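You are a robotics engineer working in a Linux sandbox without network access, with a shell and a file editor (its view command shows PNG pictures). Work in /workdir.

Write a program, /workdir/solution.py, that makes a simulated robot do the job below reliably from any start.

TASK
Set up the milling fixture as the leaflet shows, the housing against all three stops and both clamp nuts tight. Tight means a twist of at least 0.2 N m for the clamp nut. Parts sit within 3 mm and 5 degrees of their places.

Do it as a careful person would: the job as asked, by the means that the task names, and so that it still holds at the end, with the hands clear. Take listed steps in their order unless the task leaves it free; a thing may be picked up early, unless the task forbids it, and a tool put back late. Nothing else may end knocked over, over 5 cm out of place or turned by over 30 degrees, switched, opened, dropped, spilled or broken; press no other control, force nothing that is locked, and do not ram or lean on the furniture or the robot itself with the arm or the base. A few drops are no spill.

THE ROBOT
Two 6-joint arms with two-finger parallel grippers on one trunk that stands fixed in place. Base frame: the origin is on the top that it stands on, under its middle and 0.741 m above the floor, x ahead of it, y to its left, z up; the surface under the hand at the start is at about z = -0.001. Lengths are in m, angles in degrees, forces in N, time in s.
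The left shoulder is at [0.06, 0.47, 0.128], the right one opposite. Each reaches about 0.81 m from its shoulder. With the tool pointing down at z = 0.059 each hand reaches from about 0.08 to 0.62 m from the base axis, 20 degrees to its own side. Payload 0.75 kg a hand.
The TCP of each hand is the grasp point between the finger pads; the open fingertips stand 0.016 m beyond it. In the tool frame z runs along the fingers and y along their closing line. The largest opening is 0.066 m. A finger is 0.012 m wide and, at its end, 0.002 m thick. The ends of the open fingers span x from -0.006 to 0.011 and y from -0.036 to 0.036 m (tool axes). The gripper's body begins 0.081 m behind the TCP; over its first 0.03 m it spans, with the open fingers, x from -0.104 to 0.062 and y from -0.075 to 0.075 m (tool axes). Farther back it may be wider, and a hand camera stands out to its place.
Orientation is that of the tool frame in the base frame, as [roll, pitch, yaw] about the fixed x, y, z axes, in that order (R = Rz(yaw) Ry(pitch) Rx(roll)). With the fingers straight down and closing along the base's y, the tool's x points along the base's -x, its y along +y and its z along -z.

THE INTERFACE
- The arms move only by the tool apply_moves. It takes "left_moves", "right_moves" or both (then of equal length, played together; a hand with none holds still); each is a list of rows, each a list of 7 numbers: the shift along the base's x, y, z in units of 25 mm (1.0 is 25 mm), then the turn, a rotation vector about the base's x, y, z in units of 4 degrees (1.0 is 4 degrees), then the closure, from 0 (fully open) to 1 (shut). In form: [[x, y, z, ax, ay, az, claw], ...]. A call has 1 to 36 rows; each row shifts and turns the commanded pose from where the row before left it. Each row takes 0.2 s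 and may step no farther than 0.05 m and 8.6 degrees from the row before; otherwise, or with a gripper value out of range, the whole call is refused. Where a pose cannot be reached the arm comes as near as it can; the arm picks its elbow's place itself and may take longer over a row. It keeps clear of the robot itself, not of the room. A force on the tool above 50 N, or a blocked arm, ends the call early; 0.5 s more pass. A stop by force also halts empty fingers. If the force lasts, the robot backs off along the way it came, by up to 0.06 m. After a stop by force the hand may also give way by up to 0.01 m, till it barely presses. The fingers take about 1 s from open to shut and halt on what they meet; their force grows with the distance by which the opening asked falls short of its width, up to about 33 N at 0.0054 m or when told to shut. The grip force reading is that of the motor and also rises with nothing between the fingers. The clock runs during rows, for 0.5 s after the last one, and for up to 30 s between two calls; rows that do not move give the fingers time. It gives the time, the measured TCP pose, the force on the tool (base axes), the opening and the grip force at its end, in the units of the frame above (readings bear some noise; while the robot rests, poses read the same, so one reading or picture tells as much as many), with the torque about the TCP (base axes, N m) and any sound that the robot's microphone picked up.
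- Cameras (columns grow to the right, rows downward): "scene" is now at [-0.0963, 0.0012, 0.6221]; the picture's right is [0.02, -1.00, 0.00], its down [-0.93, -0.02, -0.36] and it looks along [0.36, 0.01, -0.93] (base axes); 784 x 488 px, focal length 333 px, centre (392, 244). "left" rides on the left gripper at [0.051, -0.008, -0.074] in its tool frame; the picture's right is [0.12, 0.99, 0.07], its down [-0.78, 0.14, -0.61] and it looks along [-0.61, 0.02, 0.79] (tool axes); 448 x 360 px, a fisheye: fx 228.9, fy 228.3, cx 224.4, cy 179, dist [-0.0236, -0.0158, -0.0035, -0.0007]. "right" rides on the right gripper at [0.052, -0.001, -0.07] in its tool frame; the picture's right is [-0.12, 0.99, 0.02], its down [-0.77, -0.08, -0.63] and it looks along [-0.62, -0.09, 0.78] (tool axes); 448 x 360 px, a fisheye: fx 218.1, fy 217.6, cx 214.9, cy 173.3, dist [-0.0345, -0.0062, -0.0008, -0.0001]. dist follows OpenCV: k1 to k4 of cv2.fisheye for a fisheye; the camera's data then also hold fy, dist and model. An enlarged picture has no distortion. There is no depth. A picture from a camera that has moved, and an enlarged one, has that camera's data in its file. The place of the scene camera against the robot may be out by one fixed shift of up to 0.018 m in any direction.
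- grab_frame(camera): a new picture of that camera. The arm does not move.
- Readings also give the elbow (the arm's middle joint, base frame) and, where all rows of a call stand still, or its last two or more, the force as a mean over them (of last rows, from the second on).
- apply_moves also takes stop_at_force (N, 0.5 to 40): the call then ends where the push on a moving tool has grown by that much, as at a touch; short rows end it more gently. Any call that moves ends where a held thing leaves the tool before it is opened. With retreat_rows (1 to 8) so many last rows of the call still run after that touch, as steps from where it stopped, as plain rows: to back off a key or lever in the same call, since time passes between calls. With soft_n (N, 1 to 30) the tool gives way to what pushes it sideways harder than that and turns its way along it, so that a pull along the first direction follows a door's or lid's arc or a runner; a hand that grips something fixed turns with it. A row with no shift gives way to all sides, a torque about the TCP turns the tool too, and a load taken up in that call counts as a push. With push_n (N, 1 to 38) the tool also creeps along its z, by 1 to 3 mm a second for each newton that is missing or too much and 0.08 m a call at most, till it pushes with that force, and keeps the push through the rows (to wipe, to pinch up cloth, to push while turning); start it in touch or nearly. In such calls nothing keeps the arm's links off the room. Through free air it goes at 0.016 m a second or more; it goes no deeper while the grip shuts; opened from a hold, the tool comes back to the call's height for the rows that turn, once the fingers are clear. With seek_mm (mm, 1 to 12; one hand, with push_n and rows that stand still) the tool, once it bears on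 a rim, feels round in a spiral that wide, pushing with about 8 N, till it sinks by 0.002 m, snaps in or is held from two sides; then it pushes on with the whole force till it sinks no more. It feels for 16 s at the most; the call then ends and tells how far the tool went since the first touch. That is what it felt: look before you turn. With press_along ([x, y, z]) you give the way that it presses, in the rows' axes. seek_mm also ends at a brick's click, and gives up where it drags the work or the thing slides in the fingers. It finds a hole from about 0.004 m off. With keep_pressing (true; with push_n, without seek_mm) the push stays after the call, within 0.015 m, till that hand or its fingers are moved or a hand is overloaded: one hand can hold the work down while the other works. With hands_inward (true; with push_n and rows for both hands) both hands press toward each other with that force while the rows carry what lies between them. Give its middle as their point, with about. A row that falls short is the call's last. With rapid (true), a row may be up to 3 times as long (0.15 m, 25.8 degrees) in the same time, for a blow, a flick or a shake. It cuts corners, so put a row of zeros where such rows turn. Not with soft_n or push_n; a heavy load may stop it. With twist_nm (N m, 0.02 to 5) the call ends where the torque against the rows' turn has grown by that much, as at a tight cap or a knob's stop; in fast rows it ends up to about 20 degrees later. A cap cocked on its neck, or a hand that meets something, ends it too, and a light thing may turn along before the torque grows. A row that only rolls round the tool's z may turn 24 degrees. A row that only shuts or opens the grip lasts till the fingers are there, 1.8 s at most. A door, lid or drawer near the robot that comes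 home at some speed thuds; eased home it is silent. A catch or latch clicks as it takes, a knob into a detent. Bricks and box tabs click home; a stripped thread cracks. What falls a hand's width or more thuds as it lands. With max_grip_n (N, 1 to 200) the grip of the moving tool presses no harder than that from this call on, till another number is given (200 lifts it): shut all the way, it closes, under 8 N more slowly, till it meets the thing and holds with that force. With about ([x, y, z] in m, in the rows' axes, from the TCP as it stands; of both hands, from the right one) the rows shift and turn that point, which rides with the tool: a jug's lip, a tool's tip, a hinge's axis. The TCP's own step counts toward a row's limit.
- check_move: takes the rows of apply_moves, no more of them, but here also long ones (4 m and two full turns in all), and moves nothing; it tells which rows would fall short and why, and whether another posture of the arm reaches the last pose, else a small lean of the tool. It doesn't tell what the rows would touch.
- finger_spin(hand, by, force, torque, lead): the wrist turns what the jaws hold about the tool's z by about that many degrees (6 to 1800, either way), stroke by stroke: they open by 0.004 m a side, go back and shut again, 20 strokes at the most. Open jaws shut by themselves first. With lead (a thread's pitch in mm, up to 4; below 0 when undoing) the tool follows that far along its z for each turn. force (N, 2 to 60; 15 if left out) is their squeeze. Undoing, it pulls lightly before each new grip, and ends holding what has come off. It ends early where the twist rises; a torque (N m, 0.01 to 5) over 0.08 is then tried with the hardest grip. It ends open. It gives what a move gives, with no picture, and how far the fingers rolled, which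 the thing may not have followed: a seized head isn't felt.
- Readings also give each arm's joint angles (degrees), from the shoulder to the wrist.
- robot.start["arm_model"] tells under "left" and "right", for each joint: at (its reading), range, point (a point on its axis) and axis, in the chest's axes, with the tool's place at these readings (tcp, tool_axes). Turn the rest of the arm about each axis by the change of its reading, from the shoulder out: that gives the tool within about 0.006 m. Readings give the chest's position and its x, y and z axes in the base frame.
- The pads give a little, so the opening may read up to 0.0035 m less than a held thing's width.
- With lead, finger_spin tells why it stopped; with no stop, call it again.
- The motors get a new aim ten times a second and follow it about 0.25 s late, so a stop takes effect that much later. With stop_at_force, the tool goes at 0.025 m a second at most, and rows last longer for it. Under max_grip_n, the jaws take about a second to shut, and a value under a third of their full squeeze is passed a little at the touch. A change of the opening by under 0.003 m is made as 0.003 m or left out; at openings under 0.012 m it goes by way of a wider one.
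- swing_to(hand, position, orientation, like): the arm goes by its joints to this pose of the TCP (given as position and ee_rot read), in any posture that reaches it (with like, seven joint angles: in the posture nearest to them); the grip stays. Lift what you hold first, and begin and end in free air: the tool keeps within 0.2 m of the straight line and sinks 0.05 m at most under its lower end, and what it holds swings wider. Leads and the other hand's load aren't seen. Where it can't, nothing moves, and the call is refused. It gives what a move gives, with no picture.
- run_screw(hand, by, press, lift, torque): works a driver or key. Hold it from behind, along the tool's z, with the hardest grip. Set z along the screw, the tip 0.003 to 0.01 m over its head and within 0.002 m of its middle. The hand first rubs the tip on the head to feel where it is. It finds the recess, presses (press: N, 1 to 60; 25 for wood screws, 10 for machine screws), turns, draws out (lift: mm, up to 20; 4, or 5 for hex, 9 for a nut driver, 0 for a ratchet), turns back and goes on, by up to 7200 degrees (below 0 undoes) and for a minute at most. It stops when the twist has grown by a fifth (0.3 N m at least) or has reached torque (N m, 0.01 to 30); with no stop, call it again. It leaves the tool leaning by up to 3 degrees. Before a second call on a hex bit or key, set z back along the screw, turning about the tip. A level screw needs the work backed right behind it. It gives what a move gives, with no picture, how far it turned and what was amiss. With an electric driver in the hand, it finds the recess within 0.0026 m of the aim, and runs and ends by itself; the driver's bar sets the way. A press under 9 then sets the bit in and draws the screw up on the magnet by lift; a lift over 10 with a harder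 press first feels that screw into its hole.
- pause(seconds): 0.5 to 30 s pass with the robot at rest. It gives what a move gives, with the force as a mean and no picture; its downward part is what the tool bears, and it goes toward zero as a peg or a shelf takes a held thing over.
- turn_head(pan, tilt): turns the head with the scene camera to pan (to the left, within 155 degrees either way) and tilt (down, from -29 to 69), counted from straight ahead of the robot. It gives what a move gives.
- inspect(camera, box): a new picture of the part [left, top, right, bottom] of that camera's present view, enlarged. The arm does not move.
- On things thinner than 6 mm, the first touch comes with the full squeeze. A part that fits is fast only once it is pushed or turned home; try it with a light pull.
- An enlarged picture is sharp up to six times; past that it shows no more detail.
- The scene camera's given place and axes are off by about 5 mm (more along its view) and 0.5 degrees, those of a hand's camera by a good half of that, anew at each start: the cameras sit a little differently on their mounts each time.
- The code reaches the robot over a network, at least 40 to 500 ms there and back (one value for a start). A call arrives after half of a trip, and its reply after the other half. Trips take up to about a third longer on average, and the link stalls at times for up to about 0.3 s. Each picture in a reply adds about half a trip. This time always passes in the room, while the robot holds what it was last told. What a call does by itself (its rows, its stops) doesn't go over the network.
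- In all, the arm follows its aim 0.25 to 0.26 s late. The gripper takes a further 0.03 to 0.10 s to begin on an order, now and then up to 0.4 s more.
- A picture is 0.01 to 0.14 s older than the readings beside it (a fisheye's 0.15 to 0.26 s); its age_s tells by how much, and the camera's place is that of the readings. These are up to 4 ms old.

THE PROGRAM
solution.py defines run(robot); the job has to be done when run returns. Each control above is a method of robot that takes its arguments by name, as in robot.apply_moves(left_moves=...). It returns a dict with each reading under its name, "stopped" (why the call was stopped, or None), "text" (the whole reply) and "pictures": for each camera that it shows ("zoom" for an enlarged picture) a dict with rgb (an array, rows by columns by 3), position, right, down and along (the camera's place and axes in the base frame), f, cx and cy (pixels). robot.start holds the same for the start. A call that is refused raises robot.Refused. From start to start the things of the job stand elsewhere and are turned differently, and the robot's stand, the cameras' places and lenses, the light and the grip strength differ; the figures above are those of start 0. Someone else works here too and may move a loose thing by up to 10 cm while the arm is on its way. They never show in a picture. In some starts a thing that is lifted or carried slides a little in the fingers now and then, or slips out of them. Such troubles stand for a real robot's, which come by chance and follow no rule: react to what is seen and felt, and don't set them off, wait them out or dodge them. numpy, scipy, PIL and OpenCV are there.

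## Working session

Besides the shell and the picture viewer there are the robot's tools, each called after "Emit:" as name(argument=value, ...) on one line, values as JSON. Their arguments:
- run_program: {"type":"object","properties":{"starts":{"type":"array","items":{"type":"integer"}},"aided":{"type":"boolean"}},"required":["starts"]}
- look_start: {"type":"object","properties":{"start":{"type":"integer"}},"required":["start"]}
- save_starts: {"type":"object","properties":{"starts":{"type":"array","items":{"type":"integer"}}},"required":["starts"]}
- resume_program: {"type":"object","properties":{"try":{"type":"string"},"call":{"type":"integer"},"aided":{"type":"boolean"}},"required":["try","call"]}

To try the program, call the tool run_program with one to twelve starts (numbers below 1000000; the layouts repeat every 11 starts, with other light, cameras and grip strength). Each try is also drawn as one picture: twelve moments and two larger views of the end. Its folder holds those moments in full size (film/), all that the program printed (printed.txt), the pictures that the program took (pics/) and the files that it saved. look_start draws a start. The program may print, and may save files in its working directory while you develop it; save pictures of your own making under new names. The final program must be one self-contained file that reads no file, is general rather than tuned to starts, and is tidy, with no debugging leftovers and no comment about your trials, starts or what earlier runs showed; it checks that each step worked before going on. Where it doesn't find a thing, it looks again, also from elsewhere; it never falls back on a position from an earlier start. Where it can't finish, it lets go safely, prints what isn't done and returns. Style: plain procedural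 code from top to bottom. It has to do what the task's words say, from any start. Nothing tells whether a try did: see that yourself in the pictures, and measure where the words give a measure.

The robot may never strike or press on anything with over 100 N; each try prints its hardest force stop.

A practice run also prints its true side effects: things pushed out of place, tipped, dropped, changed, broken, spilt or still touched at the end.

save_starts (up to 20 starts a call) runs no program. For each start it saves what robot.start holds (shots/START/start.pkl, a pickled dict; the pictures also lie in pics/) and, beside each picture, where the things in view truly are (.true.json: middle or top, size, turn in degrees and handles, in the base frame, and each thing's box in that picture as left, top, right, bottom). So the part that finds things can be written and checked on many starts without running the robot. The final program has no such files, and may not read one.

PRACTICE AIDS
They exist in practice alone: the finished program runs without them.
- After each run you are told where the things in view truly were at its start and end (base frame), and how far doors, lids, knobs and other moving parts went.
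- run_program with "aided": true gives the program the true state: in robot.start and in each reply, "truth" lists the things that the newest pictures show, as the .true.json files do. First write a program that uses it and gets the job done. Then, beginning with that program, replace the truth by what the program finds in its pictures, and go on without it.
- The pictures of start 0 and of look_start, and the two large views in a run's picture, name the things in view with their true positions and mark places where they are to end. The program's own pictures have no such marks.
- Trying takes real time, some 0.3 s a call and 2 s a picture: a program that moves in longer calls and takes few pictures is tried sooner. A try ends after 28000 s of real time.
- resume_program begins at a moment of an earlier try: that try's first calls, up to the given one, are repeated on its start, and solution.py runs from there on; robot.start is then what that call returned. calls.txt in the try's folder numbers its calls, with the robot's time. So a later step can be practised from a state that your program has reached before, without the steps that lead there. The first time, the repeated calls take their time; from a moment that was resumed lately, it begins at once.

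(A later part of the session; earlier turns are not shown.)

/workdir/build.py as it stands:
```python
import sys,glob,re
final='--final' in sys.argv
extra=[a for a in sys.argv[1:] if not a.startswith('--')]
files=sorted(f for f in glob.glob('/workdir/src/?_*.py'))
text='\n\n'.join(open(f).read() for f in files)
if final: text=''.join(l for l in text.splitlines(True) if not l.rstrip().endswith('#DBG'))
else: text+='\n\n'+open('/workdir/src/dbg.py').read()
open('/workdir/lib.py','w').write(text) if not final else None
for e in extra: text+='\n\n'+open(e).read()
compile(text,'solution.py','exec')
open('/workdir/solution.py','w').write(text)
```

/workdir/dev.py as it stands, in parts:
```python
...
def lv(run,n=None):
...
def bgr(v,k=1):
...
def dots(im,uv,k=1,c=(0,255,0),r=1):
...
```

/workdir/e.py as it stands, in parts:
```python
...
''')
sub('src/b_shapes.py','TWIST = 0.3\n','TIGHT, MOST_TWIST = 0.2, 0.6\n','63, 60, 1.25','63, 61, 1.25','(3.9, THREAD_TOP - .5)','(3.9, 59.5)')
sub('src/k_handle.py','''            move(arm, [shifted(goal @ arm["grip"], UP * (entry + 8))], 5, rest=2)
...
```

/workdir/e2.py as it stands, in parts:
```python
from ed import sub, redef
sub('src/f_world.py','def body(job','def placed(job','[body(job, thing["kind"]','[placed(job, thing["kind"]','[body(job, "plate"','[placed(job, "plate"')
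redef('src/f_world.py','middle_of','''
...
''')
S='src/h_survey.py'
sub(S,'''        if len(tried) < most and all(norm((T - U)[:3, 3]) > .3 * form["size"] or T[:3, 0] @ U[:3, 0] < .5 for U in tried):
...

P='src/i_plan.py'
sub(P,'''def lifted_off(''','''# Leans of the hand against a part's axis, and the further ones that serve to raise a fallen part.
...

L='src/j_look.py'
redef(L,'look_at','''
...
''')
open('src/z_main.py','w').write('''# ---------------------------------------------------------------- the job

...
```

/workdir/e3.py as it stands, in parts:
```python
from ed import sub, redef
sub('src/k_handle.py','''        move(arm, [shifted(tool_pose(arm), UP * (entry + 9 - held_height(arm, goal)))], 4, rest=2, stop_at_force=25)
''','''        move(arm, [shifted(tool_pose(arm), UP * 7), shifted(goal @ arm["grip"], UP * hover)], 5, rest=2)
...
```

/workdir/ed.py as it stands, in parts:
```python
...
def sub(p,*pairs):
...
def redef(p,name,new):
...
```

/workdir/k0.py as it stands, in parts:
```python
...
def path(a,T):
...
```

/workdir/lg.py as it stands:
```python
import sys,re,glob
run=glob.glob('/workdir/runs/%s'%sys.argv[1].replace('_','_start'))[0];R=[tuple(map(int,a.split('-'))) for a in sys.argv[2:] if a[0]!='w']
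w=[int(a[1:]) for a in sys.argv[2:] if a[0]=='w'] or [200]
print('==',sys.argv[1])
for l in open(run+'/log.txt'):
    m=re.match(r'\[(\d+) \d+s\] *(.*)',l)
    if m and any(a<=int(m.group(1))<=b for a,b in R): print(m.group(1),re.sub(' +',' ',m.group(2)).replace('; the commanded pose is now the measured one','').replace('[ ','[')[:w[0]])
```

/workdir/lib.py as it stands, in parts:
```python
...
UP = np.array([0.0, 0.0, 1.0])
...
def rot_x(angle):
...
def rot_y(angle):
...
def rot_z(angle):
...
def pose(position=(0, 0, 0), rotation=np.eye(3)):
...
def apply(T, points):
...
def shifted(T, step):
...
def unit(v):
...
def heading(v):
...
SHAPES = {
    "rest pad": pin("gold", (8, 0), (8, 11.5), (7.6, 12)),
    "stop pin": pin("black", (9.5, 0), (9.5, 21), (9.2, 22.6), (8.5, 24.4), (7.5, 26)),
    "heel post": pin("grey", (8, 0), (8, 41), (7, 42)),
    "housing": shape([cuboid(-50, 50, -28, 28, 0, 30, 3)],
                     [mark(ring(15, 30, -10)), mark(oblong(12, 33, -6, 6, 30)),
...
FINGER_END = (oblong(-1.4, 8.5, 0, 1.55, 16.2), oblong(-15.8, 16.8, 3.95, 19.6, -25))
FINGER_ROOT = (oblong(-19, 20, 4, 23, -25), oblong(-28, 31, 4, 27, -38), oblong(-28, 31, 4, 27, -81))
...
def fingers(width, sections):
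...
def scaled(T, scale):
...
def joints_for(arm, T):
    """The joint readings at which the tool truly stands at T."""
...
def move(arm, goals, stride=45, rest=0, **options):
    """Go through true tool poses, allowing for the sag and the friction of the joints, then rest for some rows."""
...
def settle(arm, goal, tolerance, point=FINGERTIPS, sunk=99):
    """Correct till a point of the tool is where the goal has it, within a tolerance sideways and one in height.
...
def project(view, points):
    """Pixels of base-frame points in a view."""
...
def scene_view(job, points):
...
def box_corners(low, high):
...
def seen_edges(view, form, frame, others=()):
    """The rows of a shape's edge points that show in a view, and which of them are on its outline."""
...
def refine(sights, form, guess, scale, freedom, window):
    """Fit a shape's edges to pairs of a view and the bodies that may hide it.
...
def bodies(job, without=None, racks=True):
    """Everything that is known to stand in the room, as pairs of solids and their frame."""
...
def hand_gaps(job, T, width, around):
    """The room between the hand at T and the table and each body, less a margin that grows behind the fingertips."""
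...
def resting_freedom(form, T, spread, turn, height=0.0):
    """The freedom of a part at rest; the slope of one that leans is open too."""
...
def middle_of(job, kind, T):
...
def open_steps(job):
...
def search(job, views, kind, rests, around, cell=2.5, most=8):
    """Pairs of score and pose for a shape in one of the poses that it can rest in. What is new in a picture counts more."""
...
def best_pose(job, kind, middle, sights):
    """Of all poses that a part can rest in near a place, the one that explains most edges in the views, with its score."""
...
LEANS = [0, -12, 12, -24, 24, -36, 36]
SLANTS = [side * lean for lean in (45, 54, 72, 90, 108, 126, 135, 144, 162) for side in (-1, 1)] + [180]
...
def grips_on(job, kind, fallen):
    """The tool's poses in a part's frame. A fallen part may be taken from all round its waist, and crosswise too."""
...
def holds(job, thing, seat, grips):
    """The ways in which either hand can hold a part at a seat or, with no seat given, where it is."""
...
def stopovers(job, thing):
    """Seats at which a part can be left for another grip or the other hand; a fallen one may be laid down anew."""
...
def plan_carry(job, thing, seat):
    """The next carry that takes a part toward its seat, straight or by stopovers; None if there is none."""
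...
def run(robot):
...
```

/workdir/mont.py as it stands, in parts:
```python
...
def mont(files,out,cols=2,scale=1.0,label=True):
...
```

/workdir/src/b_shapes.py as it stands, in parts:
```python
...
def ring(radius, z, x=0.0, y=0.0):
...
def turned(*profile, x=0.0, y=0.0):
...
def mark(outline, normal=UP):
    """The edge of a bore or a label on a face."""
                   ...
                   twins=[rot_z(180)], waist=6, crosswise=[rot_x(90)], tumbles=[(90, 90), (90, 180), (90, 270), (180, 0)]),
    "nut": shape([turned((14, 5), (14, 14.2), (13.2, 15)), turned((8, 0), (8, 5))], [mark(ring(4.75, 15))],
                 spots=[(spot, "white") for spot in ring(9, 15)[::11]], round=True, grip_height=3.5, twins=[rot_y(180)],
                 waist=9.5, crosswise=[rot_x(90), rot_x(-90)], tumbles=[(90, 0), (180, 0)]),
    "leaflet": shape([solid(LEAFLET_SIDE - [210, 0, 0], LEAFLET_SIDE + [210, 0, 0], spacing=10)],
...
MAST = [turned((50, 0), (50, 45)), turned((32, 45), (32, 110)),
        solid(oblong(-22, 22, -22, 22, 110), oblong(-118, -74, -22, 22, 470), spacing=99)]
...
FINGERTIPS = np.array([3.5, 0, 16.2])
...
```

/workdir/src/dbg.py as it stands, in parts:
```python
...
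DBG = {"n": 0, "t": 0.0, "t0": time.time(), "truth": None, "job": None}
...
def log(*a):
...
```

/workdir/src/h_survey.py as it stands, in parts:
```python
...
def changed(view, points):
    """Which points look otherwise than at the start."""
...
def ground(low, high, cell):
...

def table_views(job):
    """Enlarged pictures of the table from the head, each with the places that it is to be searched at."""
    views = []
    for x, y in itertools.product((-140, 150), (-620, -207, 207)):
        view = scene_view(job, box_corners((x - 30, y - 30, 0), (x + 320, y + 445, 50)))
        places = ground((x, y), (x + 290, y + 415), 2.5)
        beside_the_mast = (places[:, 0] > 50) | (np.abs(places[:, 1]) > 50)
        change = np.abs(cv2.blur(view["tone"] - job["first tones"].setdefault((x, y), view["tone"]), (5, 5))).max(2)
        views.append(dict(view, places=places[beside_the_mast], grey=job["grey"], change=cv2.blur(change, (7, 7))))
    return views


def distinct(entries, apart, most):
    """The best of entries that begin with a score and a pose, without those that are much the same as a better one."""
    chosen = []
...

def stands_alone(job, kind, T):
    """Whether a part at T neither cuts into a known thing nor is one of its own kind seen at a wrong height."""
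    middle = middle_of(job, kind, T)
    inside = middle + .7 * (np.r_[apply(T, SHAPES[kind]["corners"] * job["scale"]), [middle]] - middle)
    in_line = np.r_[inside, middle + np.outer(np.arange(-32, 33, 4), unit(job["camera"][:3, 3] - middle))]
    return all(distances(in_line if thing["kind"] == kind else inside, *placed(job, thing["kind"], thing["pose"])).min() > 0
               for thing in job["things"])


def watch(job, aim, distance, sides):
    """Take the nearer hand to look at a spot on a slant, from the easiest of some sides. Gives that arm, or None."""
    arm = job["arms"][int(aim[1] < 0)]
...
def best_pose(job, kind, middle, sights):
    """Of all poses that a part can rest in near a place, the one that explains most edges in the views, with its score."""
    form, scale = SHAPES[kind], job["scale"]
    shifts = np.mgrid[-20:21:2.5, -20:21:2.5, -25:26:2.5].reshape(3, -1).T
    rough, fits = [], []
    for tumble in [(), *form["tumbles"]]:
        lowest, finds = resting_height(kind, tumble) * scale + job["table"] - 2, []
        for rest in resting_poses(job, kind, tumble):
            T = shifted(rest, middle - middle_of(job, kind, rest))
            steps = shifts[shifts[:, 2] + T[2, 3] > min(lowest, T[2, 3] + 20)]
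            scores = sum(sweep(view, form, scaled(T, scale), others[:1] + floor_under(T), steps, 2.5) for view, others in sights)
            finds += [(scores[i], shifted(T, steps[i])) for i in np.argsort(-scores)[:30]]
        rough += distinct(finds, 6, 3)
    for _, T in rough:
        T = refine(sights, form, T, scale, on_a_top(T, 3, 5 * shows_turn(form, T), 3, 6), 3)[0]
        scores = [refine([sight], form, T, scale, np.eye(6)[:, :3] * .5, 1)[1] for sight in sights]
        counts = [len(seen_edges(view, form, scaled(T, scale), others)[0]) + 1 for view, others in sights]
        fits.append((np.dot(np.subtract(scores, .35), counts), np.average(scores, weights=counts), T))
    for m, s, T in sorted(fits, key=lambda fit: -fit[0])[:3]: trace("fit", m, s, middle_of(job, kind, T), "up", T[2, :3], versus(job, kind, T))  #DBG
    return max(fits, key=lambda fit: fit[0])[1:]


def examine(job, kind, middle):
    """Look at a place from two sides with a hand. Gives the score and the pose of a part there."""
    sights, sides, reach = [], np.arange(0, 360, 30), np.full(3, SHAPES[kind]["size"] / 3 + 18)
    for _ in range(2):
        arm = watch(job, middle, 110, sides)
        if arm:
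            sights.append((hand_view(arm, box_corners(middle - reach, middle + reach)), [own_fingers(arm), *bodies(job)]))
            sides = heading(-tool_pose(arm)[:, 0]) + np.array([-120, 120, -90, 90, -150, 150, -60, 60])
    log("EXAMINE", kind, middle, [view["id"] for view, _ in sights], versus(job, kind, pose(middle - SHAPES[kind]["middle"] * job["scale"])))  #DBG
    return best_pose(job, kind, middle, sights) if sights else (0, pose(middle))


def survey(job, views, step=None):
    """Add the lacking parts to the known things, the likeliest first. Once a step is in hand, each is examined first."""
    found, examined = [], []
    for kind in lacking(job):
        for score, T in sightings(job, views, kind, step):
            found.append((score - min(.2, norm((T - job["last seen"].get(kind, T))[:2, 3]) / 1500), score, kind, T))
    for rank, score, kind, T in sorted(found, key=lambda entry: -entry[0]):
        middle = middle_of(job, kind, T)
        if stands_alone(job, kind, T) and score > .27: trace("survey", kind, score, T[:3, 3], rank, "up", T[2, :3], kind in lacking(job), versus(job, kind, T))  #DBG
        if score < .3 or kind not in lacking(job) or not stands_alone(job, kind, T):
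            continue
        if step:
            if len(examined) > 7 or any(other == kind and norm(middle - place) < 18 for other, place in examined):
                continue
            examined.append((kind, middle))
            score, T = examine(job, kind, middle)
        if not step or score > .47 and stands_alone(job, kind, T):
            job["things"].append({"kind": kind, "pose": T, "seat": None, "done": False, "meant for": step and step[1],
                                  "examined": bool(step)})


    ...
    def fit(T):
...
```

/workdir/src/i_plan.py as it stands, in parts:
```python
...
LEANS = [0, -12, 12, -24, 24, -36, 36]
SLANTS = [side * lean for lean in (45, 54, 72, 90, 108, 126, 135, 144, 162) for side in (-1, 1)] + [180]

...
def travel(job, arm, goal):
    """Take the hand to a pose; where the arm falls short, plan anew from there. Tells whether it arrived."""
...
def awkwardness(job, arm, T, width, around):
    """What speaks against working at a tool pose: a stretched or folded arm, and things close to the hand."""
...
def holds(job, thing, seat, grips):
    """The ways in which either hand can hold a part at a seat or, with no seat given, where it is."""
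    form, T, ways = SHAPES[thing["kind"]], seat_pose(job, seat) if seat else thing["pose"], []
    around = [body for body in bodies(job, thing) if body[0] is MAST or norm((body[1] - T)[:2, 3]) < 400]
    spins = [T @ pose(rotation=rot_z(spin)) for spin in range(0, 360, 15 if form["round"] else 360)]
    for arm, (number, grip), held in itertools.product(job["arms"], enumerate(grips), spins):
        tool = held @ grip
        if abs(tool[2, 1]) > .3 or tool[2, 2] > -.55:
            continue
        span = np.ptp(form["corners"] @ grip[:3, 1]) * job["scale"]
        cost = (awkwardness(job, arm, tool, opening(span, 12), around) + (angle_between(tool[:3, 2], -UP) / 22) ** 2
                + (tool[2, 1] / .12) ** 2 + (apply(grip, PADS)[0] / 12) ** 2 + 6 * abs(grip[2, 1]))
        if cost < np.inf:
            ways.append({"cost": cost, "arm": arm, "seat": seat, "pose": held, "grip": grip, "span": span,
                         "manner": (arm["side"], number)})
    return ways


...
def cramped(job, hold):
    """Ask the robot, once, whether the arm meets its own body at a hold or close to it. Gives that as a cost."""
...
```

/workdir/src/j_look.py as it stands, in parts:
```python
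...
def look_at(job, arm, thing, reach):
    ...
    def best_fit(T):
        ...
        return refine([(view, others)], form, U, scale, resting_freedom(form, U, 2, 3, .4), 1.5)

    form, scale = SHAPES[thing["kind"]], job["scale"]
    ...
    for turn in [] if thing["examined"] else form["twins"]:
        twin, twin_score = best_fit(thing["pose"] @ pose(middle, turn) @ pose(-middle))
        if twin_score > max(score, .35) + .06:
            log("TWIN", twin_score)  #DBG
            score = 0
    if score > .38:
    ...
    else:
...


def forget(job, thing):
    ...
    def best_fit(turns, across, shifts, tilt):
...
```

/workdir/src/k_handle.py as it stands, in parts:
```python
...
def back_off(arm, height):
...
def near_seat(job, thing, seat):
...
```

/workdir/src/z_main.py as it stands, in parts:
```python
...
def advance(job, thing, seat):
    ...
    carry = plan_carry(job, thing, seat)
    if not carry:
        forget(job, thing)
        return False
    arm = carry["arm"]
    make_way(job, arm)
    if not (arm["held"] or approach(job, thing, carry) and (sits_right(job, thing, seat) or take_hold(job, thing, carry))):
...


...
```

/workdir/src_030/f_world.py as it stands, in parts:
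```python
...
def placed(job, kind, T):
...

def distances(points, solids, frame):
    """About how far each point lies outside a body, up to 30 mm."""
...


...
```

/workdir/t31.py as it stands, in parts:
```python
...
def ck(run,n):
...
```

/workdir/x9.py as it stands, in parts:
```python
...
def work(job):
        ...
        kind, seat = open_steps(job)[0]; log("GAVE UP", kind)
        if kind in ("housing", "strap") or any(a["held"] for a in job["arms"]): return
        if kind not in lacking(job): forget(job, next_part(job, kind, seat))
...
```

```bash
cd /workdir; f() { python3 lg.py $1 $2 w${4:-160} | grep -v "\. settled\|\. feel\|\. held\|plate\|checkpoint\|press\|travel" | head -$3; }; f 031_10 1103-1135 7; f 031_6 1233-1260 6; f 031_7 1520-1545 6; f 031_9 893-925 7; f 031_4 196-215 5;  f 031_4 422-445 6; f 031_6 673-695 6; f 031_8 268-290 6
```

```text
== 031_10
1103 DROP HOOK nut
1103 TROUBLE nut [(True, 0.0), (False, 39.4)]
1111 . survey nut 0.56 [68.54 234.27 -6.23] 0.54 up [0. 0. 1.] True TRUE[5.5 -0.3 -0.7] tilt 180/0.0
1117 EXAMINE nut [68.54 234.27 1.75] [1114, 1117] TRUE[5.5 -0.3 -0.7] tilt 180/0.0
1117 . fit 21.63 0.45 [69.51 234.17 0.88] up [-0. -0. -1.] TRUE[4.5 -0.2 0.1] tilt 180/179.7
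1117 . fit 21.60 0.45 [69.5 234.18 0.91] up [-0. -0.01 -1. ] TRUE[4.5 -0.2 0.1] tilt 180/179.6
== 031_6
1233 DROP HOOK nut
1233 TROUBLE nut [(True, 0.0), (False, 40.0)]
1241 . survey nut 0.61 [31.47 236.9 0.25] 0.57 up [0. 0. 1.] True TRUE[-9.5 -52.9 91.7] tilt 3/0.0
1247 EXAMINE nut [31.47 236.9 8.26] [1244, 1247] TRUE[-9.5 -52.9 91.7] tilt 3/0.0
1247 . fit 18.98 0.44 [32.69 238.85 7.56] up [0. -0.01 -1. ] TRUE[-10.7 -54.8 92.4] tilt 3/179.7
== 031_7
1520 DROP HOOK nut
1520 TROUBLE nut [(True, 0.0), (False, 36.900000000000006)]
1528 . survey nut 0.58 [56.48 246.87 -4.76] 0.55 up [0. 0. 1.] True TRUE[1.5 1.1 -0.4] tilt 180/0.0
1534 EXAMINE nut [56.48 246.87 2.44] [1531, 1534] TRUE[1.5 1.1 -0.4] tilt 180/0.0
1534 . fit 23.08 0.46 [57.99 248.28 1.76] up [-0. 0.01 -1. ] TRUE[0. -0.3 0.2] tilt 180/179.5
== 031_9
893 DROP HOOK setting block
893 TROUBLE setting block [(False, 25.4), (True, 0.0)]
901 . survey setting block 0.67 [301.21 -372.55 4.2 ] 0.59 up [1. 0. 0.] True TRUE[-3. -1.8 0.8] tilt 90/90.0
907 EXAMINE setting block [307.04 -376.15 4.2 ] [904, 907] TRUE[-3. -1.8 0.8] tilt 90/0.0
907 . fit 41.81 0.42 [306.67 -375.96 5.16] up [1. 0. -0.04] TRUE[-2.7 -2. -0.2] tilt 90/92.2
907 . fit 24.10 0.39 [306.99 -376.17 5.18] up [-1. 0. 0.02] TRUE[-3. -1.8 -0.2] tilt 90/89.1
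== 031_4
196 DROP HOOK rest pad
196 TROUBLE rest pad [(True, 0.0), (False, 66.0)]
204 . survey rest pad 0.59 [169.66 390.62 7.29] 0.55 up [-1. 0. 0.] True TRUE[-3.8 -2.2 -1.3] tilt 90/90.0
211 EXAMINE rest pad [169.81 390.18 7.29] [207, 211] TRUE[-3.8 -2.2 -1.3] tilt 90/0.0
== 031_4
422 DROP HOOK rest pad
422 TROUBLE rest pad [(True, 0.0), (False, 66.0)]
430 . survey rest pad 0.66 [249.65 366.15 11.97] 0.57 up [0. 0. 1.] True TRUE[-83.7 21.9 -5.5] tilt 90/0.0
436 EXAMINE rest pad [249.65 366.15 11.5 ] [433, 436] TRUE[-83.7 21.9 -5.5] tilt 90/0.0
436 . fit 39.95 0.49 [255.93 371.58 12.59] up [0. -0. -1.] TRUE[-89.9 16.4 -6.6] tilt 90/179.9
== 031_6
673 DROP HOOK heel post
673 TROUBLE heel post [(False, 31.099999999999998), (True, 0.0)]
681 . survey heel post 0.47 [416.71 -255.03 8.8 ] 0.44 up [-1. -0. 0.] True TRUE[2.5 4.4 -0.8] tilt 90/90.0
687 EXAMINE heel post [422.53 -269.4 8.8 ] [684, 687] TRUE[2.5 4.4 -0.8] tilt 90/0.0
687 . fit 67.74 0.65 [421.96 -269.33 9.86] up [-1. -0.02 0. ] TRUE[3. 4.3 -1.9] tilt 90/89.9
== 031_8
268 DROP HOOK rest pad
268 TROUBLE rest pad [(True, 0.0), (False, 65.9)]
276 . survey rest pad 0.49 [258.18 247.91 -0.09] 0.45 up [-1. 0. 0.] True TRUE[-0.8 3.7 -0.9] tilt 90/90.0
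282 EXAMINE rest pad [257.79 248.27 -0.09] [279, 282] TRUE[-0.8 3.7 -0.9] tilt 90/0.0
282 . fit 27.05 0.51 [259.61 250.46 0.28] up [-1. 0. -0.01] TRUE[-2.6 1.5 -1.3] tilt 90/90.6
```

```bash
cd /workdir && cat > t42.py <<'E'
# t42.py run_start:call ... : redo best_pose at an EXAMINE line, draw overlays -> v/a.png
from t31 import *
import re,time
lib.versus=lambda *a:''
def case(a):
    r,n=a.split(':');run='runs/%s_start%s'%tuple(r.split('_'))
    l=[l for l in open(run+'/log.txt') if l.startswith('[%s '%n) and 'EXAMINE' in l][0]
    m=re.search(r'EXAMINE (\D+) \[(.*?)\] \[(.*?)\]',l);kind=m.group(1);mid=np.array(m.group(2).split(),float)
    V=[lv(run,int(k)) for k in m.group(3).split(',')]
    c=max(int(os.path.basename(f)[2:-4]) for f in glob.glob(run+'/ck*') if int(os.path.basename(f)[2:-4])<int(n))
    J=ck(run[5:],c);J.update(V[0]['job'])
    for x in J['arms']: x['held']=None
    S=[(v,[(fingers(v['width'],[FINGER_END,FINGER_ROOT]),v['tool']),*bodies(J)]) for v in V]
    return J,kind,mid,S
if __name__=='__main__':
  ims=[]
  for a in sys.argv[1:]:
    J,kind,mid,S=case(a);t0=time.time();lib.trace=lambda *a:None
    sc,T=best_pose(J,kind,mid,S);print(a,kind,'%.2f'%sc,middle_of(J,kind,T),T[2,:3],'%.0fs'%(time.time()-t0))
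    for s in S:
        U,q=refine([s],SHAPES[kind],T,J['scale'],resting_freedom(SHAPES[kind],T,2,2),2);print('   own',(U-T)[:3,3],'%.2f'%q)
        e,_=seen_edges(s[0],SHAPES[kind],scaled(T,J['scale']),s[1])
        ims.append(dots(bgr(s[0],.6),project(s[0],apply(scaled(T,J['scale']),e[:,:3])),.6))
  mont(ims,'v/a.png',4)
E
python3 t42.py 031_10:1117 031_7:1534 031_9:907 031_4:211 031_6:687 031_8:282
```

```text
031_10:1117 nut 0.45 [ 69.51 234.17   0.88] [-0. -0. -1.] 2s
   own [-0.   -0.01  0.  ] 0.44
   own [-0.    0.01  0.  ] 0.46
031_7:1534 nut 0.46 [ 57.99 248.28   1.76] [-0.    0.01 -1.  ] 2s
   own [0.03 0.05 0.  ] 0.41
   own [-0.06 -0.06  0.  ] 0.51
031_9:907 setting block 0.43 [ 306.67 -375.96    5.16] [ 1.    0.   -0.04] 12s
   own [ 0.01 -0.07  0.  ] 0.46
   own [0.05 0.26 0.  ] 0.39
031_4:211 rest pad 0.66 [170.15 388.81   8.44] [-1.   -0.   -0.01] 7s
   own [-0.05  0.04  0.  ] 0.66
   own [ 0.05 -0.09  0.  ] 0.65
031_6:687 heel post 0.64 [ 421.95 -269.34    9.86] [-1.   -0.01  0.  ] 6s
   own [0.1  0.02 0.  ] 0.64
   own [-0.09 -0.05  0.  ] 0.65
031_8:282 rest pad 0.52 [259.65 250.44   0.23] [-1.    0.   -0.01] 6s
   own [ 0.05 -0.04  0.  ] 0.45
   own [-0.02 -0.    0.  ] 0.66
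```

View /workdir/v/a.png

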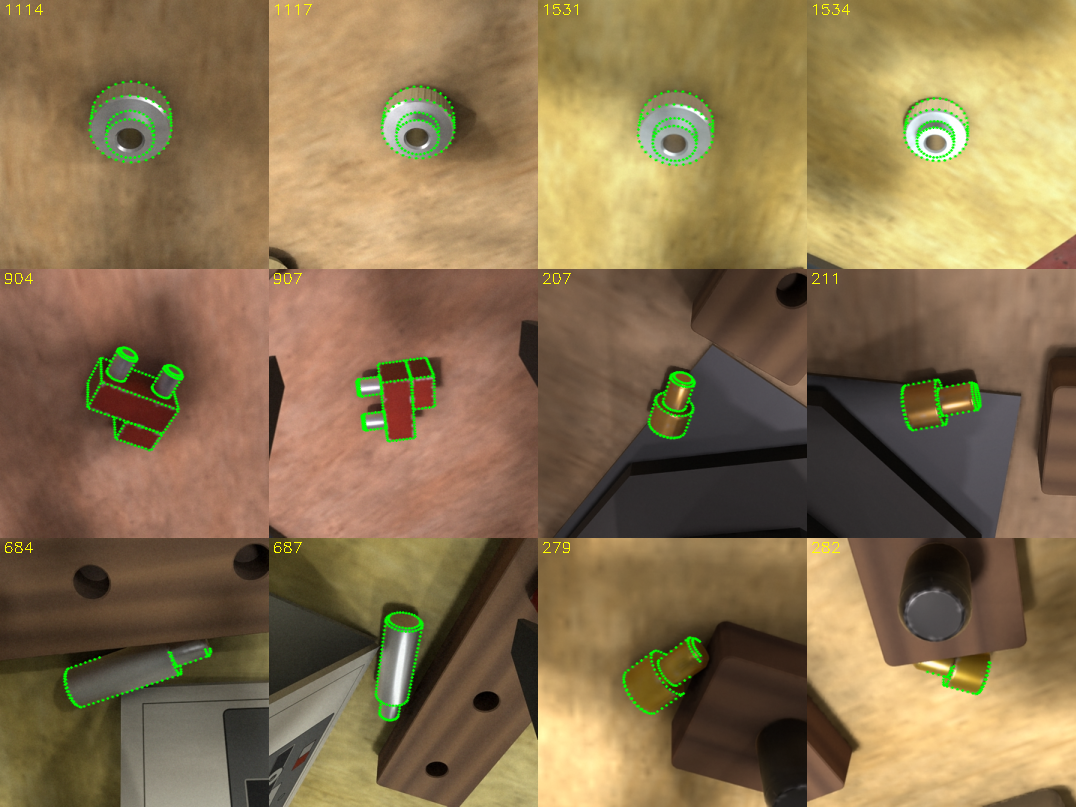

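```bash
cd /workdir && cat > t43.py <<'E'
import sys,glob,re,numpy as np,collections
np.set_printoptions(precision=2,suppress=True,linewidth=220)
D=collections.defaultdict(list)
for d in sorted(glob.glob('runs/%s_start*'%sys.argv[1])):
    L=open(d+'/log.txt').readlines()
    for a,b in zip(L,L[1:]):
        m=re.search(r'EXAMINE (\D+) \[',a);g=re.search(r'fit (\S+) (\S+) .*TRUE\[(.*?)\] tilt (\d+)/(\S+)',b)
        if m and g:
            e=np.linalg.norm(np.array(g.group(3).split(),float))
            D[m.group(1),'true' if e<9 and abs(float(g.group(4))-float(g.group(5)))<12 else 'near' if e<25 else 'false'].append(float(g.group(2)))
for k in sorted(D): print(k,len(D[k]),np.sort(D[k])[:9] if k[1]=='true' else np.sort(D[k])[::-1][:12])
E
python3 t43.py 031; f() { python3 lg.py $1 $2 w${4:-150} | grep -v "\. settled\|\. feel\|\. held\|plate\|checkpoint\|press\|travel\|survey\|TROUBLE" | head -$3; }; f 031_4 1286-1420 34 | grep -v "EXAMINE"
```

```text
('heel post', 'false') 42 [0.62 0.49 0.45 0.44 0.39 0.35 0.33 0.31 0.29 0.29 0.27 0.25]
('heel post', 'true') 21 [0.5  0.52 0.55 0.57 0.58 0.6  0.62 0.64 0.64]
('housing', 'false') 4 [0.67 0.65 0.64 0.36]
('housing', 'near') 1 [0.7]
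('housing', 'true') 8 [0.56 0.57 0.62 0.68 0.7  0.7  0.71 0.71]
('nut', 'false') 88 [0.44 0.44 0.43 0.43 0.43 0.43 0.43 0.42 0.42 0.42 0.42 0.42]
('nut', 'near') 1 [0.45]
('nut', 'true') 15 [0.43 0.44 0.44 0.45 0.45 0.45 0.45 0.45 0.45]
('rest pad', 'false') 12 [0.51 0.51 0.51 0.51 0.5  0.5  0.5  0.5  0.5  0.49 0.49 0.49]
('rest pad', 'true') 39 [0.48 0.48 0.49 0.49 0.5  0.5  0.5  0.5  0.51]
('setting block', 'false') 19 [0.48 0.4  0.38 0.37 0.36 0.36 0.36 0.34 0.33 0.29 0.29 0.26]
('setting block', 'true') 16 [0.39 0.41 0.41 0.41 0.42 0.42 0.43 0.43 0.43]
('stop pin', 'false') 1 [0.56]
('stop pin', 'near') 2 [0.6  0.59]
('stop pin', 'true') 15 [0.51 0.53 0.54 0.55 0.56 0.56 0.57 0.58 0.59]
('strap', 'false') 50 [0.73 0.72 0.71 0.71 0.69 0.67 0.66 0.65 0.61 0.6  0.59 0.59]
('strap', 'near') 2 [0.5  0.32]
('strap', 'true') 13 [0.45 0.48 0.51 0.52 0.52 0.53 0.53 0.54 0.54]
== 031_4
1286 DROP HOOK strap
1300 . fit 49.91 0.50 [92.88 -209.15 5.39] up [-0.01 -0. 1. ] TRUE[-7.9 -14.9 -0.4] tilt 0/0.8
1300 . fit 22.44 0.42 [92.94 -209.53 5.41] up [-0. 0. -1.] TRUE[-7.9 -14.5 -0.4] tilt 0/179.8
1300 . fit 16.34 0.40 [93.15 -209.63 5.86] up [-0.01 0.02 -1. ] TRUE[-8.1 -14.4 -0.9] tilt 0/178.4
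1302 plan strap [93. -210. -0.] up [-0. -0. 1.] -> [82 0 42 180] ('right', 35) lean 0 span 22 cost 5.37 [83. 10. 126. 2. 44. -12.] [71. 31. 81. 1. 68. 159.
1305 look strap 0.71 [-0.01 -0.37 -0.15] -0.21 TRUE[-7.9 -14.5 -0.2] tilt 0/0.8
1307 look strap 0.75 [0.05 -0.13 -0.23] -0.02 TRUE[-7.9 -14.4 -0. ] tilt 0/0.8
1310 gripped -0.36 [0.41 -0.13 0.48 0.34 0.07 0.16] [0.9 -0.5 2. ]
1311 held 0.69 [-0.43 -0.11 0.04 -0.02 0.1 -0.14] TRUE[-7.9 -14.6 -0.3] tilt 0/0.8
1316 held 0.74 [-0.01 -0.03 -0.04 -0.01 0.07 0.1 ] TRUE[-120.1 -171.5 -106.9] tilt 0/0.3
1319 held 0.72 [-0.01 -0.01 0.03 -0.01 0.02 0.03] TRUE[-119.5 -170.2 -90.6] tilt 0/0.2
1327 not settled 3 [-0.43 -2.07 -4.92] [0.4 2.5 13.9]
1328 MISSED 1 19.16
1330 held 0.74 [-0. -0.01 -0.19 -0.01 -0.01 0.08] TRUE[-118.5 -165. -80.1] tilt 0/1.6
1339 . home [-0.06 0.15 -1.28] [0.3 0.6 7.6]
1345 look strap 0.60 [0.15 -0.17 -0.06] -0.83 TRUE[-120.1 -170.7 -60.4] tilt 0/0.0
1345 placed strap [-0.18 -0.15 -0.06] -0.83
1347 plan housing [205. 25. 28.] up [-0.1 -0. 1. ] -> [-0. 0. 12. 0.] ('right', 7) lean 0 span 52 cost 0.15 [73. 42. 68. 4. 62. -20.] [74. 48. 57. 1. 75. -
1350 look housing 0.37 [-12.76 -7.15 0.08] 6.06 TRUE[-6.3 -257.7 -28.6] tilt 0/8.1
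1365 . fit 137.89 0.64 [194.17 15.32 40.74] up [-0.05 0.15 0.99] TRUE[-8.2 -257.3 -27.7] tilt 0/8.7
1365 . fit 118.11 0.60 [194.46 14.93 40.46] up [-0.03 0.15 0.99] TRUE[-8.5 -256.9 -27.5] tilt 0/8.8
1365 . fit -45.18 0.26 [184.65 16.54 52.15] up [-0.06 0. 1. ] TRUE[1.4 -258.5 -39.1] tilt 0/3.4
1367 plan housing [196. 16. 27.] up [-0. 0.1 1. ] -> [-0. 0. 12. 0.] ('left', 0) lean 0 span 52 cost 1.65 [-75. 41. 70. 3. 73. 4.] [-70. 39. 72. -6. 71. 19
1370 look housing 0.74 [0.29 -0.12 -0.14] -0.11 TRUE[-8.5 -257.2 -27.6] tilt 0/8.7
1372 look housing 0.72 [0.07 0.54 -0.4 ] 0.22 TRUE[-8.5 -257.7 -27.2] tilt 0/8.7
1380 gripped -0.32 [0.38 0.23 1.11 -0.13 0.43 -0.73] [1.3 -3.4 -0.2]
1381 held 0.66 [-0.4 0.19 -0.05 0.02 -0.02 0.46] TRUE[-9. -257.1 -27.2] tilt 0/8.8
1386 held 0.71 [0.01 0.01 -0.24 0.01 -0.03 0.12] TRUE[-13.5 -267.1 -72.1] tilt 0/0.6
1389 held 0.70 [0.01 0. 0.01 -0. 0. 0.04] TRUE[-14. -267.3 -52.1] tilt 0/0.8
1409 look housing 0.24 [0.28 -0.66 -0.01] -0.22 TRUE[-18.4 -265.8 -32.9] tilt 0/0.0
1418 LOST strap [202.44 100.89 59.8 ]
```

```bash
cd /workdir && g() { python3 lg.py $1 $2 w120 | grep -A1 EXAMINE | grep "fit" | sed 's/TRUE.*//' | awk -v t=$3 '$5>t' | head -$4; }; g 031_7 806-1130 .33 8; echo; g 031_9 893-1150 .37 8; echo; g 031_9 1273-1340 .2 7; echo; g 031_6 1233-1660 .36 6; python3 t34.py 031_7:487,-431,2:806-900 031_9:30,-330,2:1273-1340 031_4:250,366,12:422-440
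```

```text
888 . fit 0.09 0.35 [129.62 -121.27 4.22] up [-1. 0. 0.05] 
981 . fit 1.78 0.39 [129.92 -116.63 3.31] up [-1. -0. 0.02] 
1081 . fit 8.03 0.44 [128.79 -112.32 3.88] up [-1. -0. 0.03] 

907 . fit 41.81 0.42 [306.67 -375.96 5.16] up [1. 0. -0.04] 
918 . fit 3.76 0.38 [146.16 -30.34 40.05] up [-0.07 0.98 0.17] 
922 . fit 5.05 0.40 [166.66 -35.68 38.34] up [0.99 -0.14 0.05] 
953 . fit 41.38 0.43 [306.93 -375.72 5.62] up [1. 0. 0.] 
976 . fit 51.70 0.45 [306.98 -375.73 5.69] up [1. 0. -0.01] 
982 . fit 24.58 0.39 [307.05 -375.77 6.04] up [1. 0.01 -0.02] 
1028 . fit 39.29 0.43 [307.11 -375.74 5.59] up [1. 0. 0.01] 
1051 . fit 48.55 0.44 [307.02 -375.64 6.14] up [1. 0. -0.] 

1287 . fit 35.40 0.45 [12.43 -325.2 -0.59] up [-0. 0.01 1. ] 
1293 . fit -9.02 0.32 [5.77 -312.15 -0.44] up [-0. -0.01 1. ] 
1301 . fit 20.90 0.45 [193.47 293.77 3.6 ] up [0. -0.99 0.11] 
1307 . fit 16.58 0.41 [191.74 292.63 6.33] up [0.01 -1. 0.05] 
1312 . fit 19.06 0.42 [121.15 49.24 86.59] up [-0.01 -1. -0.01] 
1318 . fit 50.04 0.66 [165.38 237.16 0.62] up [-0. 0.05 1. ] 
1333 . fit 28.14 0.53 [202.1 298.13 1.36] up [-0.01 0.01 -1. ] 

1247 . fit 18.98 0.44 [32.69 238.85 7.56] up [0. -0.01 -1. ] 
1255 . fit 8.37 0.44 [267.17 -124.94 16.42] up [0. -0.02 1. ] 
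1281 . fit 2.47 0.42 [207.91 -65.87 57.48] up [-1. 0. -0.02] 
1306 . fit 17.38 0.43 [32.78 238.79 7.4 ] up [-0. -0. -1.] 
1322 . fit 2.62 0.38 [178.51 19.15 32.45] up [-1. 0. -0.05] 
1431 . fit 16.60 0.43 [32.89 238.94 7.43] up [-0. -0. -1.] 
```

View /workdir/v/a.png

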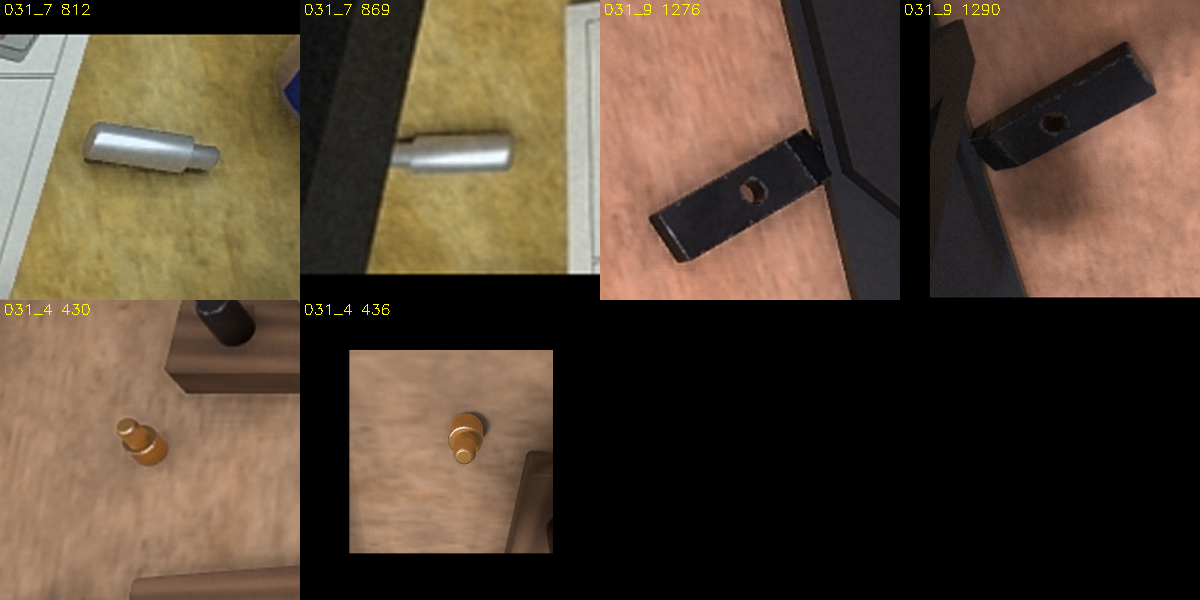

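```bash
cd /workdir && python3 lg.py 031_4 436-440 w170 | tail -5; cat > t44.py <<'E'
from t31 import *
import collections
J=ck('031_start4',436);t=J['things'][-1];print(t['kind'],t['pose'][:3,3],J['table'],J['scale']);seat=open_steps(J)[0][1]
G=grips_on(J,t['kind'],True);L=LEANS+SLANTS+['x','x']
def S(H):
    d=collections.defaultdict(lambda:99)
    for h in H: k=h['manner'][0][0]+str(L[h['manner'][1]]);d[k]=min(d[k],round(h['cost']))
    return dict(d)
print(S(holds(J,t,None,G)));print(S(holds(J,t,seat,G)))
print(S([h for s in stopovers(J,t) if s[4:]==(90,0) for h in holds(J,t,s,G)]))
plan_carry(J,t,seat)
E
python3 t44.py
```

```text
436 . survey rest pad 0.27 [169.9 396.73 9.03] 0.17 up [-0.86 0. 0.51] False TRUE[-4.1 -9.1 -2.8] tilt 90/59.6
436 checkpoint 436
436 NO PLAN rest pad 90 144 [255.93 371.58 12.12] up [0. -0. -1.]
436 TROUBLE rest pad [(False, 65.69999999999999), (False, 66.0)]
439 plate from the head 0.76 [0. -0. 0.]
rest pad [255.93 371.58  12.12] -0.2009158483947857 0.9360381412009413
{'l135': 13, 'l-144': 9, 'l144': 8, 'l-162': 4, 'l162': 4, 'l180': 2}
{'l0': 4, 'l-12': 4, 'l12': 4, 'l-24': 5, 'l24': 6, 'l-36': 7, 'l36': 8, 'l-45': 11, 'l45': 10, 'l-54': 14, 'r0': 4, 'r-12': 4, 'r12': 4, 'r-24': 5, 'r24': 5, 'r-36': 8, 'r36': 7, 'r-45': 11, 'r45': 10, 'r-54': 13}
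{'l-90': 3, 'l90': 3, 'l-108': 4, 'l108': 4, 'l-126': 8, 'l126': 8, 'l-135': 13, 'lx': 9, 'r54': 8, 'r-72': 5, 'r72': 4, 'r-90': 3, 'r90': 3, 'rx': 9, 'r-108': 4, 'r108': 5, 'r-126': 8, 'l72': 4, 'r126': 11, 'l45': 11, 'l-54': 8, 'l54': 8, 'l-72': 4, 'r-135': 11, 'r-54': 11, 'r45': 12}
NO PLAN rest pad 90 144 [255.93 371.58  12.12] up [ 0. -0. -1.]
```

```bash
cd /workdir && cat > e1.py <<'E'
from ed import sub, redef
h='src/h_survey.py';i='src/i_plan.py';z='src/z_main.py';k='src/k_handle.py'
sub(i,'(45, 54, 72, 90, 108, 126, 135, 144, 162)','(41, 49, 60, 75, 90, 105, 120, 131, 139, 160)')
sub('src/b_shapes.py','''turned((8, 0), (8, 5))], [mark(ring(4.75, 15))],
''','''turned((8, 0), (8, 5))],
                 [mark(ring(4.75, 15)), mark(ring(4.75, 0), -UP)],
''')
redef(h,'table_views','''
def table_views(job):
    """Enlarged pictures of the table from the head, each with the places that it is to be searched at."""
    views = []
    for x, y in itertools.product((-140, 150, 440), (-620, -207, 207)):
        view = scene_view(job, box_corners((x - 30, y - 30, 0), (min(x + 320, 690), y + 445, 50)))
        change = np.abs(cv2.blur(view["tone"] - job["first tones"].setdefault((x, y), view["tone"]), (5, 5))).max(2)
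        view.update(grey=job["grey"], change=cv2.blur(change, (7, 7)))
        places = ground((x, y), (min(x + 290, 660), y + 415), 2.5)
        beside_the_mast = (places[:, 0] > 50) | (np.abs(places[:, 1]) > 50)
        likely = (places[:, 0] < 445) | changed(view, places + UP * (job["table"] + 8))
        views.append(dict(view, places=places[beside_the_mast & likely]))
    return views
''')
redef(h,'stands_alone','''
def stands_alone(job, kind, T):
    """Whether a part at T neither cuts into a known thing nor is one of its own kind seen at a wrong height."""
    middle = middle_of(job, kind, T)
    inside = middle + .7 * (np.r_[apply(T, SHAPES[kind]["solids"][0]["corners"] * job["scale"]), [middle]] - middle)
    in_line = np.r_[inside, middle + np.outer(np.arange(-32, 33, 4), unit(job["camera"][:3, 3] - middle))]
    gaps = [distances(in_line if thing["kind"] == kind else inside, *placed(job, thing["kind"], thing["pose"]))
            for thing in job["things"]]
    gaps += [distances(inside, solids[:1], frame) + 6 for solids, frame in (*job["racks"], placed(job, "plate", job["plate"]))]
    return np.concatenate(gaps).min() > 0
''')
sub(h,'''the one that explains most edges in the views, with its score."""''','''the one that explains most edges in the views; None if none fits."""''',
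'''    return max(fits, key=lambda fit: fit[0])[1:]
''','''    explained, score, T = max(fits, key=lambda fit: fit[0] * stands_alone(job, kind, fit[2]))
    return T if explained > 6 * len(sights) and score > .4 and stands_alone(job, kind, T) else None
''','Gives the score and the pose of a part there."""','Gives the pose of a part there, or None."""','if sights else (0, pose(middle))','if sights else None',
'''            score, T = examine(job, kind, middle)
        if not step or score > .47 and stands_alone(job, kind, T):''','''            T = examine(job, kind, middle)
        if T is not None:''')
sub('src/j_look.py','''        twin, twin_score = best_fit(thing["pose"] @ pose(middle, turn) @ pose(-middle))
        if twin_score > max(score, .35) + .06:
            log("TWIN", twin_score)  #DBG
''','''        if best_fit(thing["pose"] @ pose(middle, turn) @ pose(-middle))[1] > score + .06:
            log("TWIN")  #DBG
''')
open(i,'a').write('''

def plan_push(job, thing):
    """The stroke of the shut fingertips that best takes a part toward more room; None if there is none."""
    arm, around = job["arms"][int(thing["pose"][1, 3] < 0)], bodies_near(job, thing, thing["pose"])
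    corners = apply(thing["pose"], SHAPES[thing["kind"]]["corners"] * job["scale"])
    middle, pushes = middle_of(job, thing["kind"], thing["pose"]), []
    for way in ring(1, 0)[::2]:
        room = [min(distances(corners + way * length, *body).min() for body in around) for length in (0, 15, 30, 45)]
        gain = room[-1] + min(norm((middle + way * 45 - arm["shoulder"])[:2]), 220)
        rear = corners[corners @ way < (corners @ way).min() + 3].mean(0)
        tip = np.r_[(rear - 9 * way)[:2], middle[2] - 2]
        for roll, lean, turn in itertools.product((-25, 0, 25), (-35, 0, 35), (0, 90, 180, 270)):
            start = pose(tip, rot_z(heading(way)) @ rot_x(roll) @ rot_y(180 + lean) @ rot_z(turn)) @ pose(-FINGERTIPS)
            if min(room) > min(room[0], 0) - 1.5 and awkwardness(job, arm, start, 2, around) < np.inf:
                cost = np.mean([awkwardness(job, arm, shifted(start, way * length), 2, around) for length in (0, 25, 50)])
                pushes.append({"cost": cost + abs(np.cross(rear - middle, way)[2]) - gain, "arm": arm, "pose": start,
                               "grip": pose(), "way": way * 50})
    pushes.sort(key=lambda push: push["cost"])
    return next((push for push in pushes[:30] if push["cost"] + cramped(job, push) < np.inf), None)
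''')
sub(i,'''    around = [body for body in bodies(job, thing) if body[0] is MAST or norm((body[1] - T)[:2, 3]) < 400]
''','''    around = bodies_near(job, thing, T)
''')
sub('src/f_world.py','''def distances(''','''def bodies_near(job, without, T):
    return [body for body in bodies(job, without) if body[0] is MAST or norm((body[1] - T)[:2, 3]) < 400]


def distances(''')
open(k,'a').write('''

def nudge(job, thing):
    """Push a part that no grip reaches a little way into the open."""
    push = plan_push(job, thing)
    if push:
        arm, start = push["arm"], push["pose"]
        log("NUDGE", push["way"], start[:3, 2], push["cost"])  #DBG
        arm["claw"] = .96
        if (travel(job, arm, shifted(start, UP * 45)) and settle(arm, shifted(start, UP * 25), (1.2, 4))
                and move(arm, [shifted(start, UP * 2.5)], 5, stop_at_force=15) and settle(arm, start, (1.5, 1))):
            move(arm, [shifted(start, push["way"])], 4, stop_at_force=15)
        back_off(arm, 45)
        job["failed"].append(start)
''')
sub(z,'''    if not carry:
        forget(job, thing)
        return False
''','''    if not carry:
        if thing["examined"] and not any(arm["held"] for arm in job["arms"]) and not near_seat(job, thing, seat):
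            nudge(job, thing)
        return False
''')
E
python3 e1.py && python3 build.py x9.py && python3 t44.py | tail -1 && cat > t45.py <<'E'
from t31 import *
import time
for a in sys.argv[1:]:
    r,n=a.split(':');J=ck('%s_start%s'%tuple(r.split('_')),int(n));t=J['things'][-1];seat=open_steps(J)[0][1]
    for i in range(3):
        if plan_carry(J,t,seat): break
        t0=time.time();p=plan_push(J,t)
        if not p: print('no push');break
        print(' push',p['way'],p['pose'][:3,2],apply(p['pose'],FINGERTIPS)-middle_of(J,t['kind'],t['pose']),joints_for(p['arm'],p['pose']).round(),'%.0fs'%(time.time()-t0));t['pose']=shifted(t['pose'],p['way']*.8)
E
python3 t45.py 031_4:211 031_6:687 031_8:282 | cut -c1-170
```

```text
plan rest pad [256. 372.  12.] up [ 0. -0. -1.] -> [-20. 129. -14.   0.  90.   0.] ('left', 23) lean 139 span 15 cost 54.120933732588924 [ 12.  16. 133. -49.  62. -32.] [-43.  36. 103. -94.  34. 121.]
plan rest pad [170. 389.   8.] up [-1. -0. -0.] -> [-188.  -99.  -14.  270.   90.    0.] ('left', 16) lean 90 span 15 cost 43.19638858126233 [-17.  -6. 143. -17.  57.  61
NO PLAN heel post 0 154 [ 415.97 -255.04    9.82] up [-1.   -0.02  0.  ]
no push
NO PLAN rest pad 0 163 [260.   250.1    0.28] up [-1.    0.   -0.01]
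 push [-46.19  19.13   0.  ] [ 0.16  0.39 -0.91] [21.4  -8.53 -2.  ] [-57.  28. 106.  18.  66. 132.] 1s
NO PLAN rest pad 0 163 [223.04 265.4    0.28] up [-1.    0.   -0.01]
 push [ 19.13 -46.19   0.  ] [-0.22  0.53 -0.82] [-11.51  18.48  -2.  ] [-54.  30. 107.   3.  79. -80.] 0s
plan rest pad [238. 228.   0.] up [-1.  0. -0.] -> [-25. 118. -14.  45.  90.   0.] ('left', 15) lean 90 span 17 cost 29.17293174795642 [-51.  18. 116.  -4.  49.  -8.] [-5
```

```bash
cd /workdir && cat > t46.py <<'E'
from t31 import *
J=ck('031_start6',687);t=J['things'][-1];ar=bodies_near(J,t,t['pose']);c=apply(t['pose'],SHAPES[t['kind']]['corners']*J['scale']);m=middle_of(J,t['kind'],t['pose']);arm=J['arms'][1]
for way in ring(1,0)[::2]:
    room=[min(distances(c+way*l,*b).min() for b in ar) for l in (0,15,30,45)]
    if min(room)<room[0]-4: continue
    rear=c[c@way<(c@way).min()+3].mean(0);out=[]
    for up in (0,6):
      tip=np.r_[(rear-9*way)[:2],m[2]-2+up]
      G=[hand_gaps(J,pose(tip,rot_z(heading(way))@rot_x(r)@rot_y(180+l)@rot_z(u))@pose(-FINGERTIPS),2,ar) for r,l,u in itertools.product((-25,0,25),(-35,0,35),(0,90,180,270))]
      g=max(G,key=min);out.append((g.min().round(1),g.argmin()))
    print(way,np.array(room),out)
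print([(i+2,len(b[0]),b[1][:2,3].round()) for i,b in enumerate(ar) if norm(b[1][:2,3]-m[:2])<260])
E
python3 t46.py
```

```text
[0. 1. 0.] [-0.24  1.09  2.41  3.74] [(np.float64(3.7), np.int64(0)), (np.float64(6.2), np.int64(13))]
[ 0.38 -0.92  0.  ] [-0.24  3.88  8.   11.97] [(np.float64(-4.9), np.int64(14)), (np.float64(-3.2), np.int64(14))]
[ 0.71 -0.71  0.  ] [-0.24  8.7   6.72  6.3 ] [(np.float64(-8.8), np.int64(14)), (np.float64(-6.7), np.int64(5))]
[(2, 1, array([427., -57.])), (4, 1, array([ 185., -303.])), (5, 4, array([ 393., -358.])), (10, 2, array([252., -75.])), (13, 1, array([ 393., -358.])), (14, 1, array([ 384., -283.]))]
```

```bash
cd /workdir; sed -i 's/if kind in ("housing", "strap") or/if kind in ("housing", "strap", "rest pad") or/' x9.py; python3 build.py x9.py; python3 chk.py | grep -v shadows
```

```text
final_report unused {'score'}
tighten unused {'carry', 'nut', 'job'}
unused globals {'_'}
long lines [1606, 1835, 1960, 1966, 1976, 1985, 1989, 1993, 2002, 2016, 2018, 2021, 2023, 2030]
```

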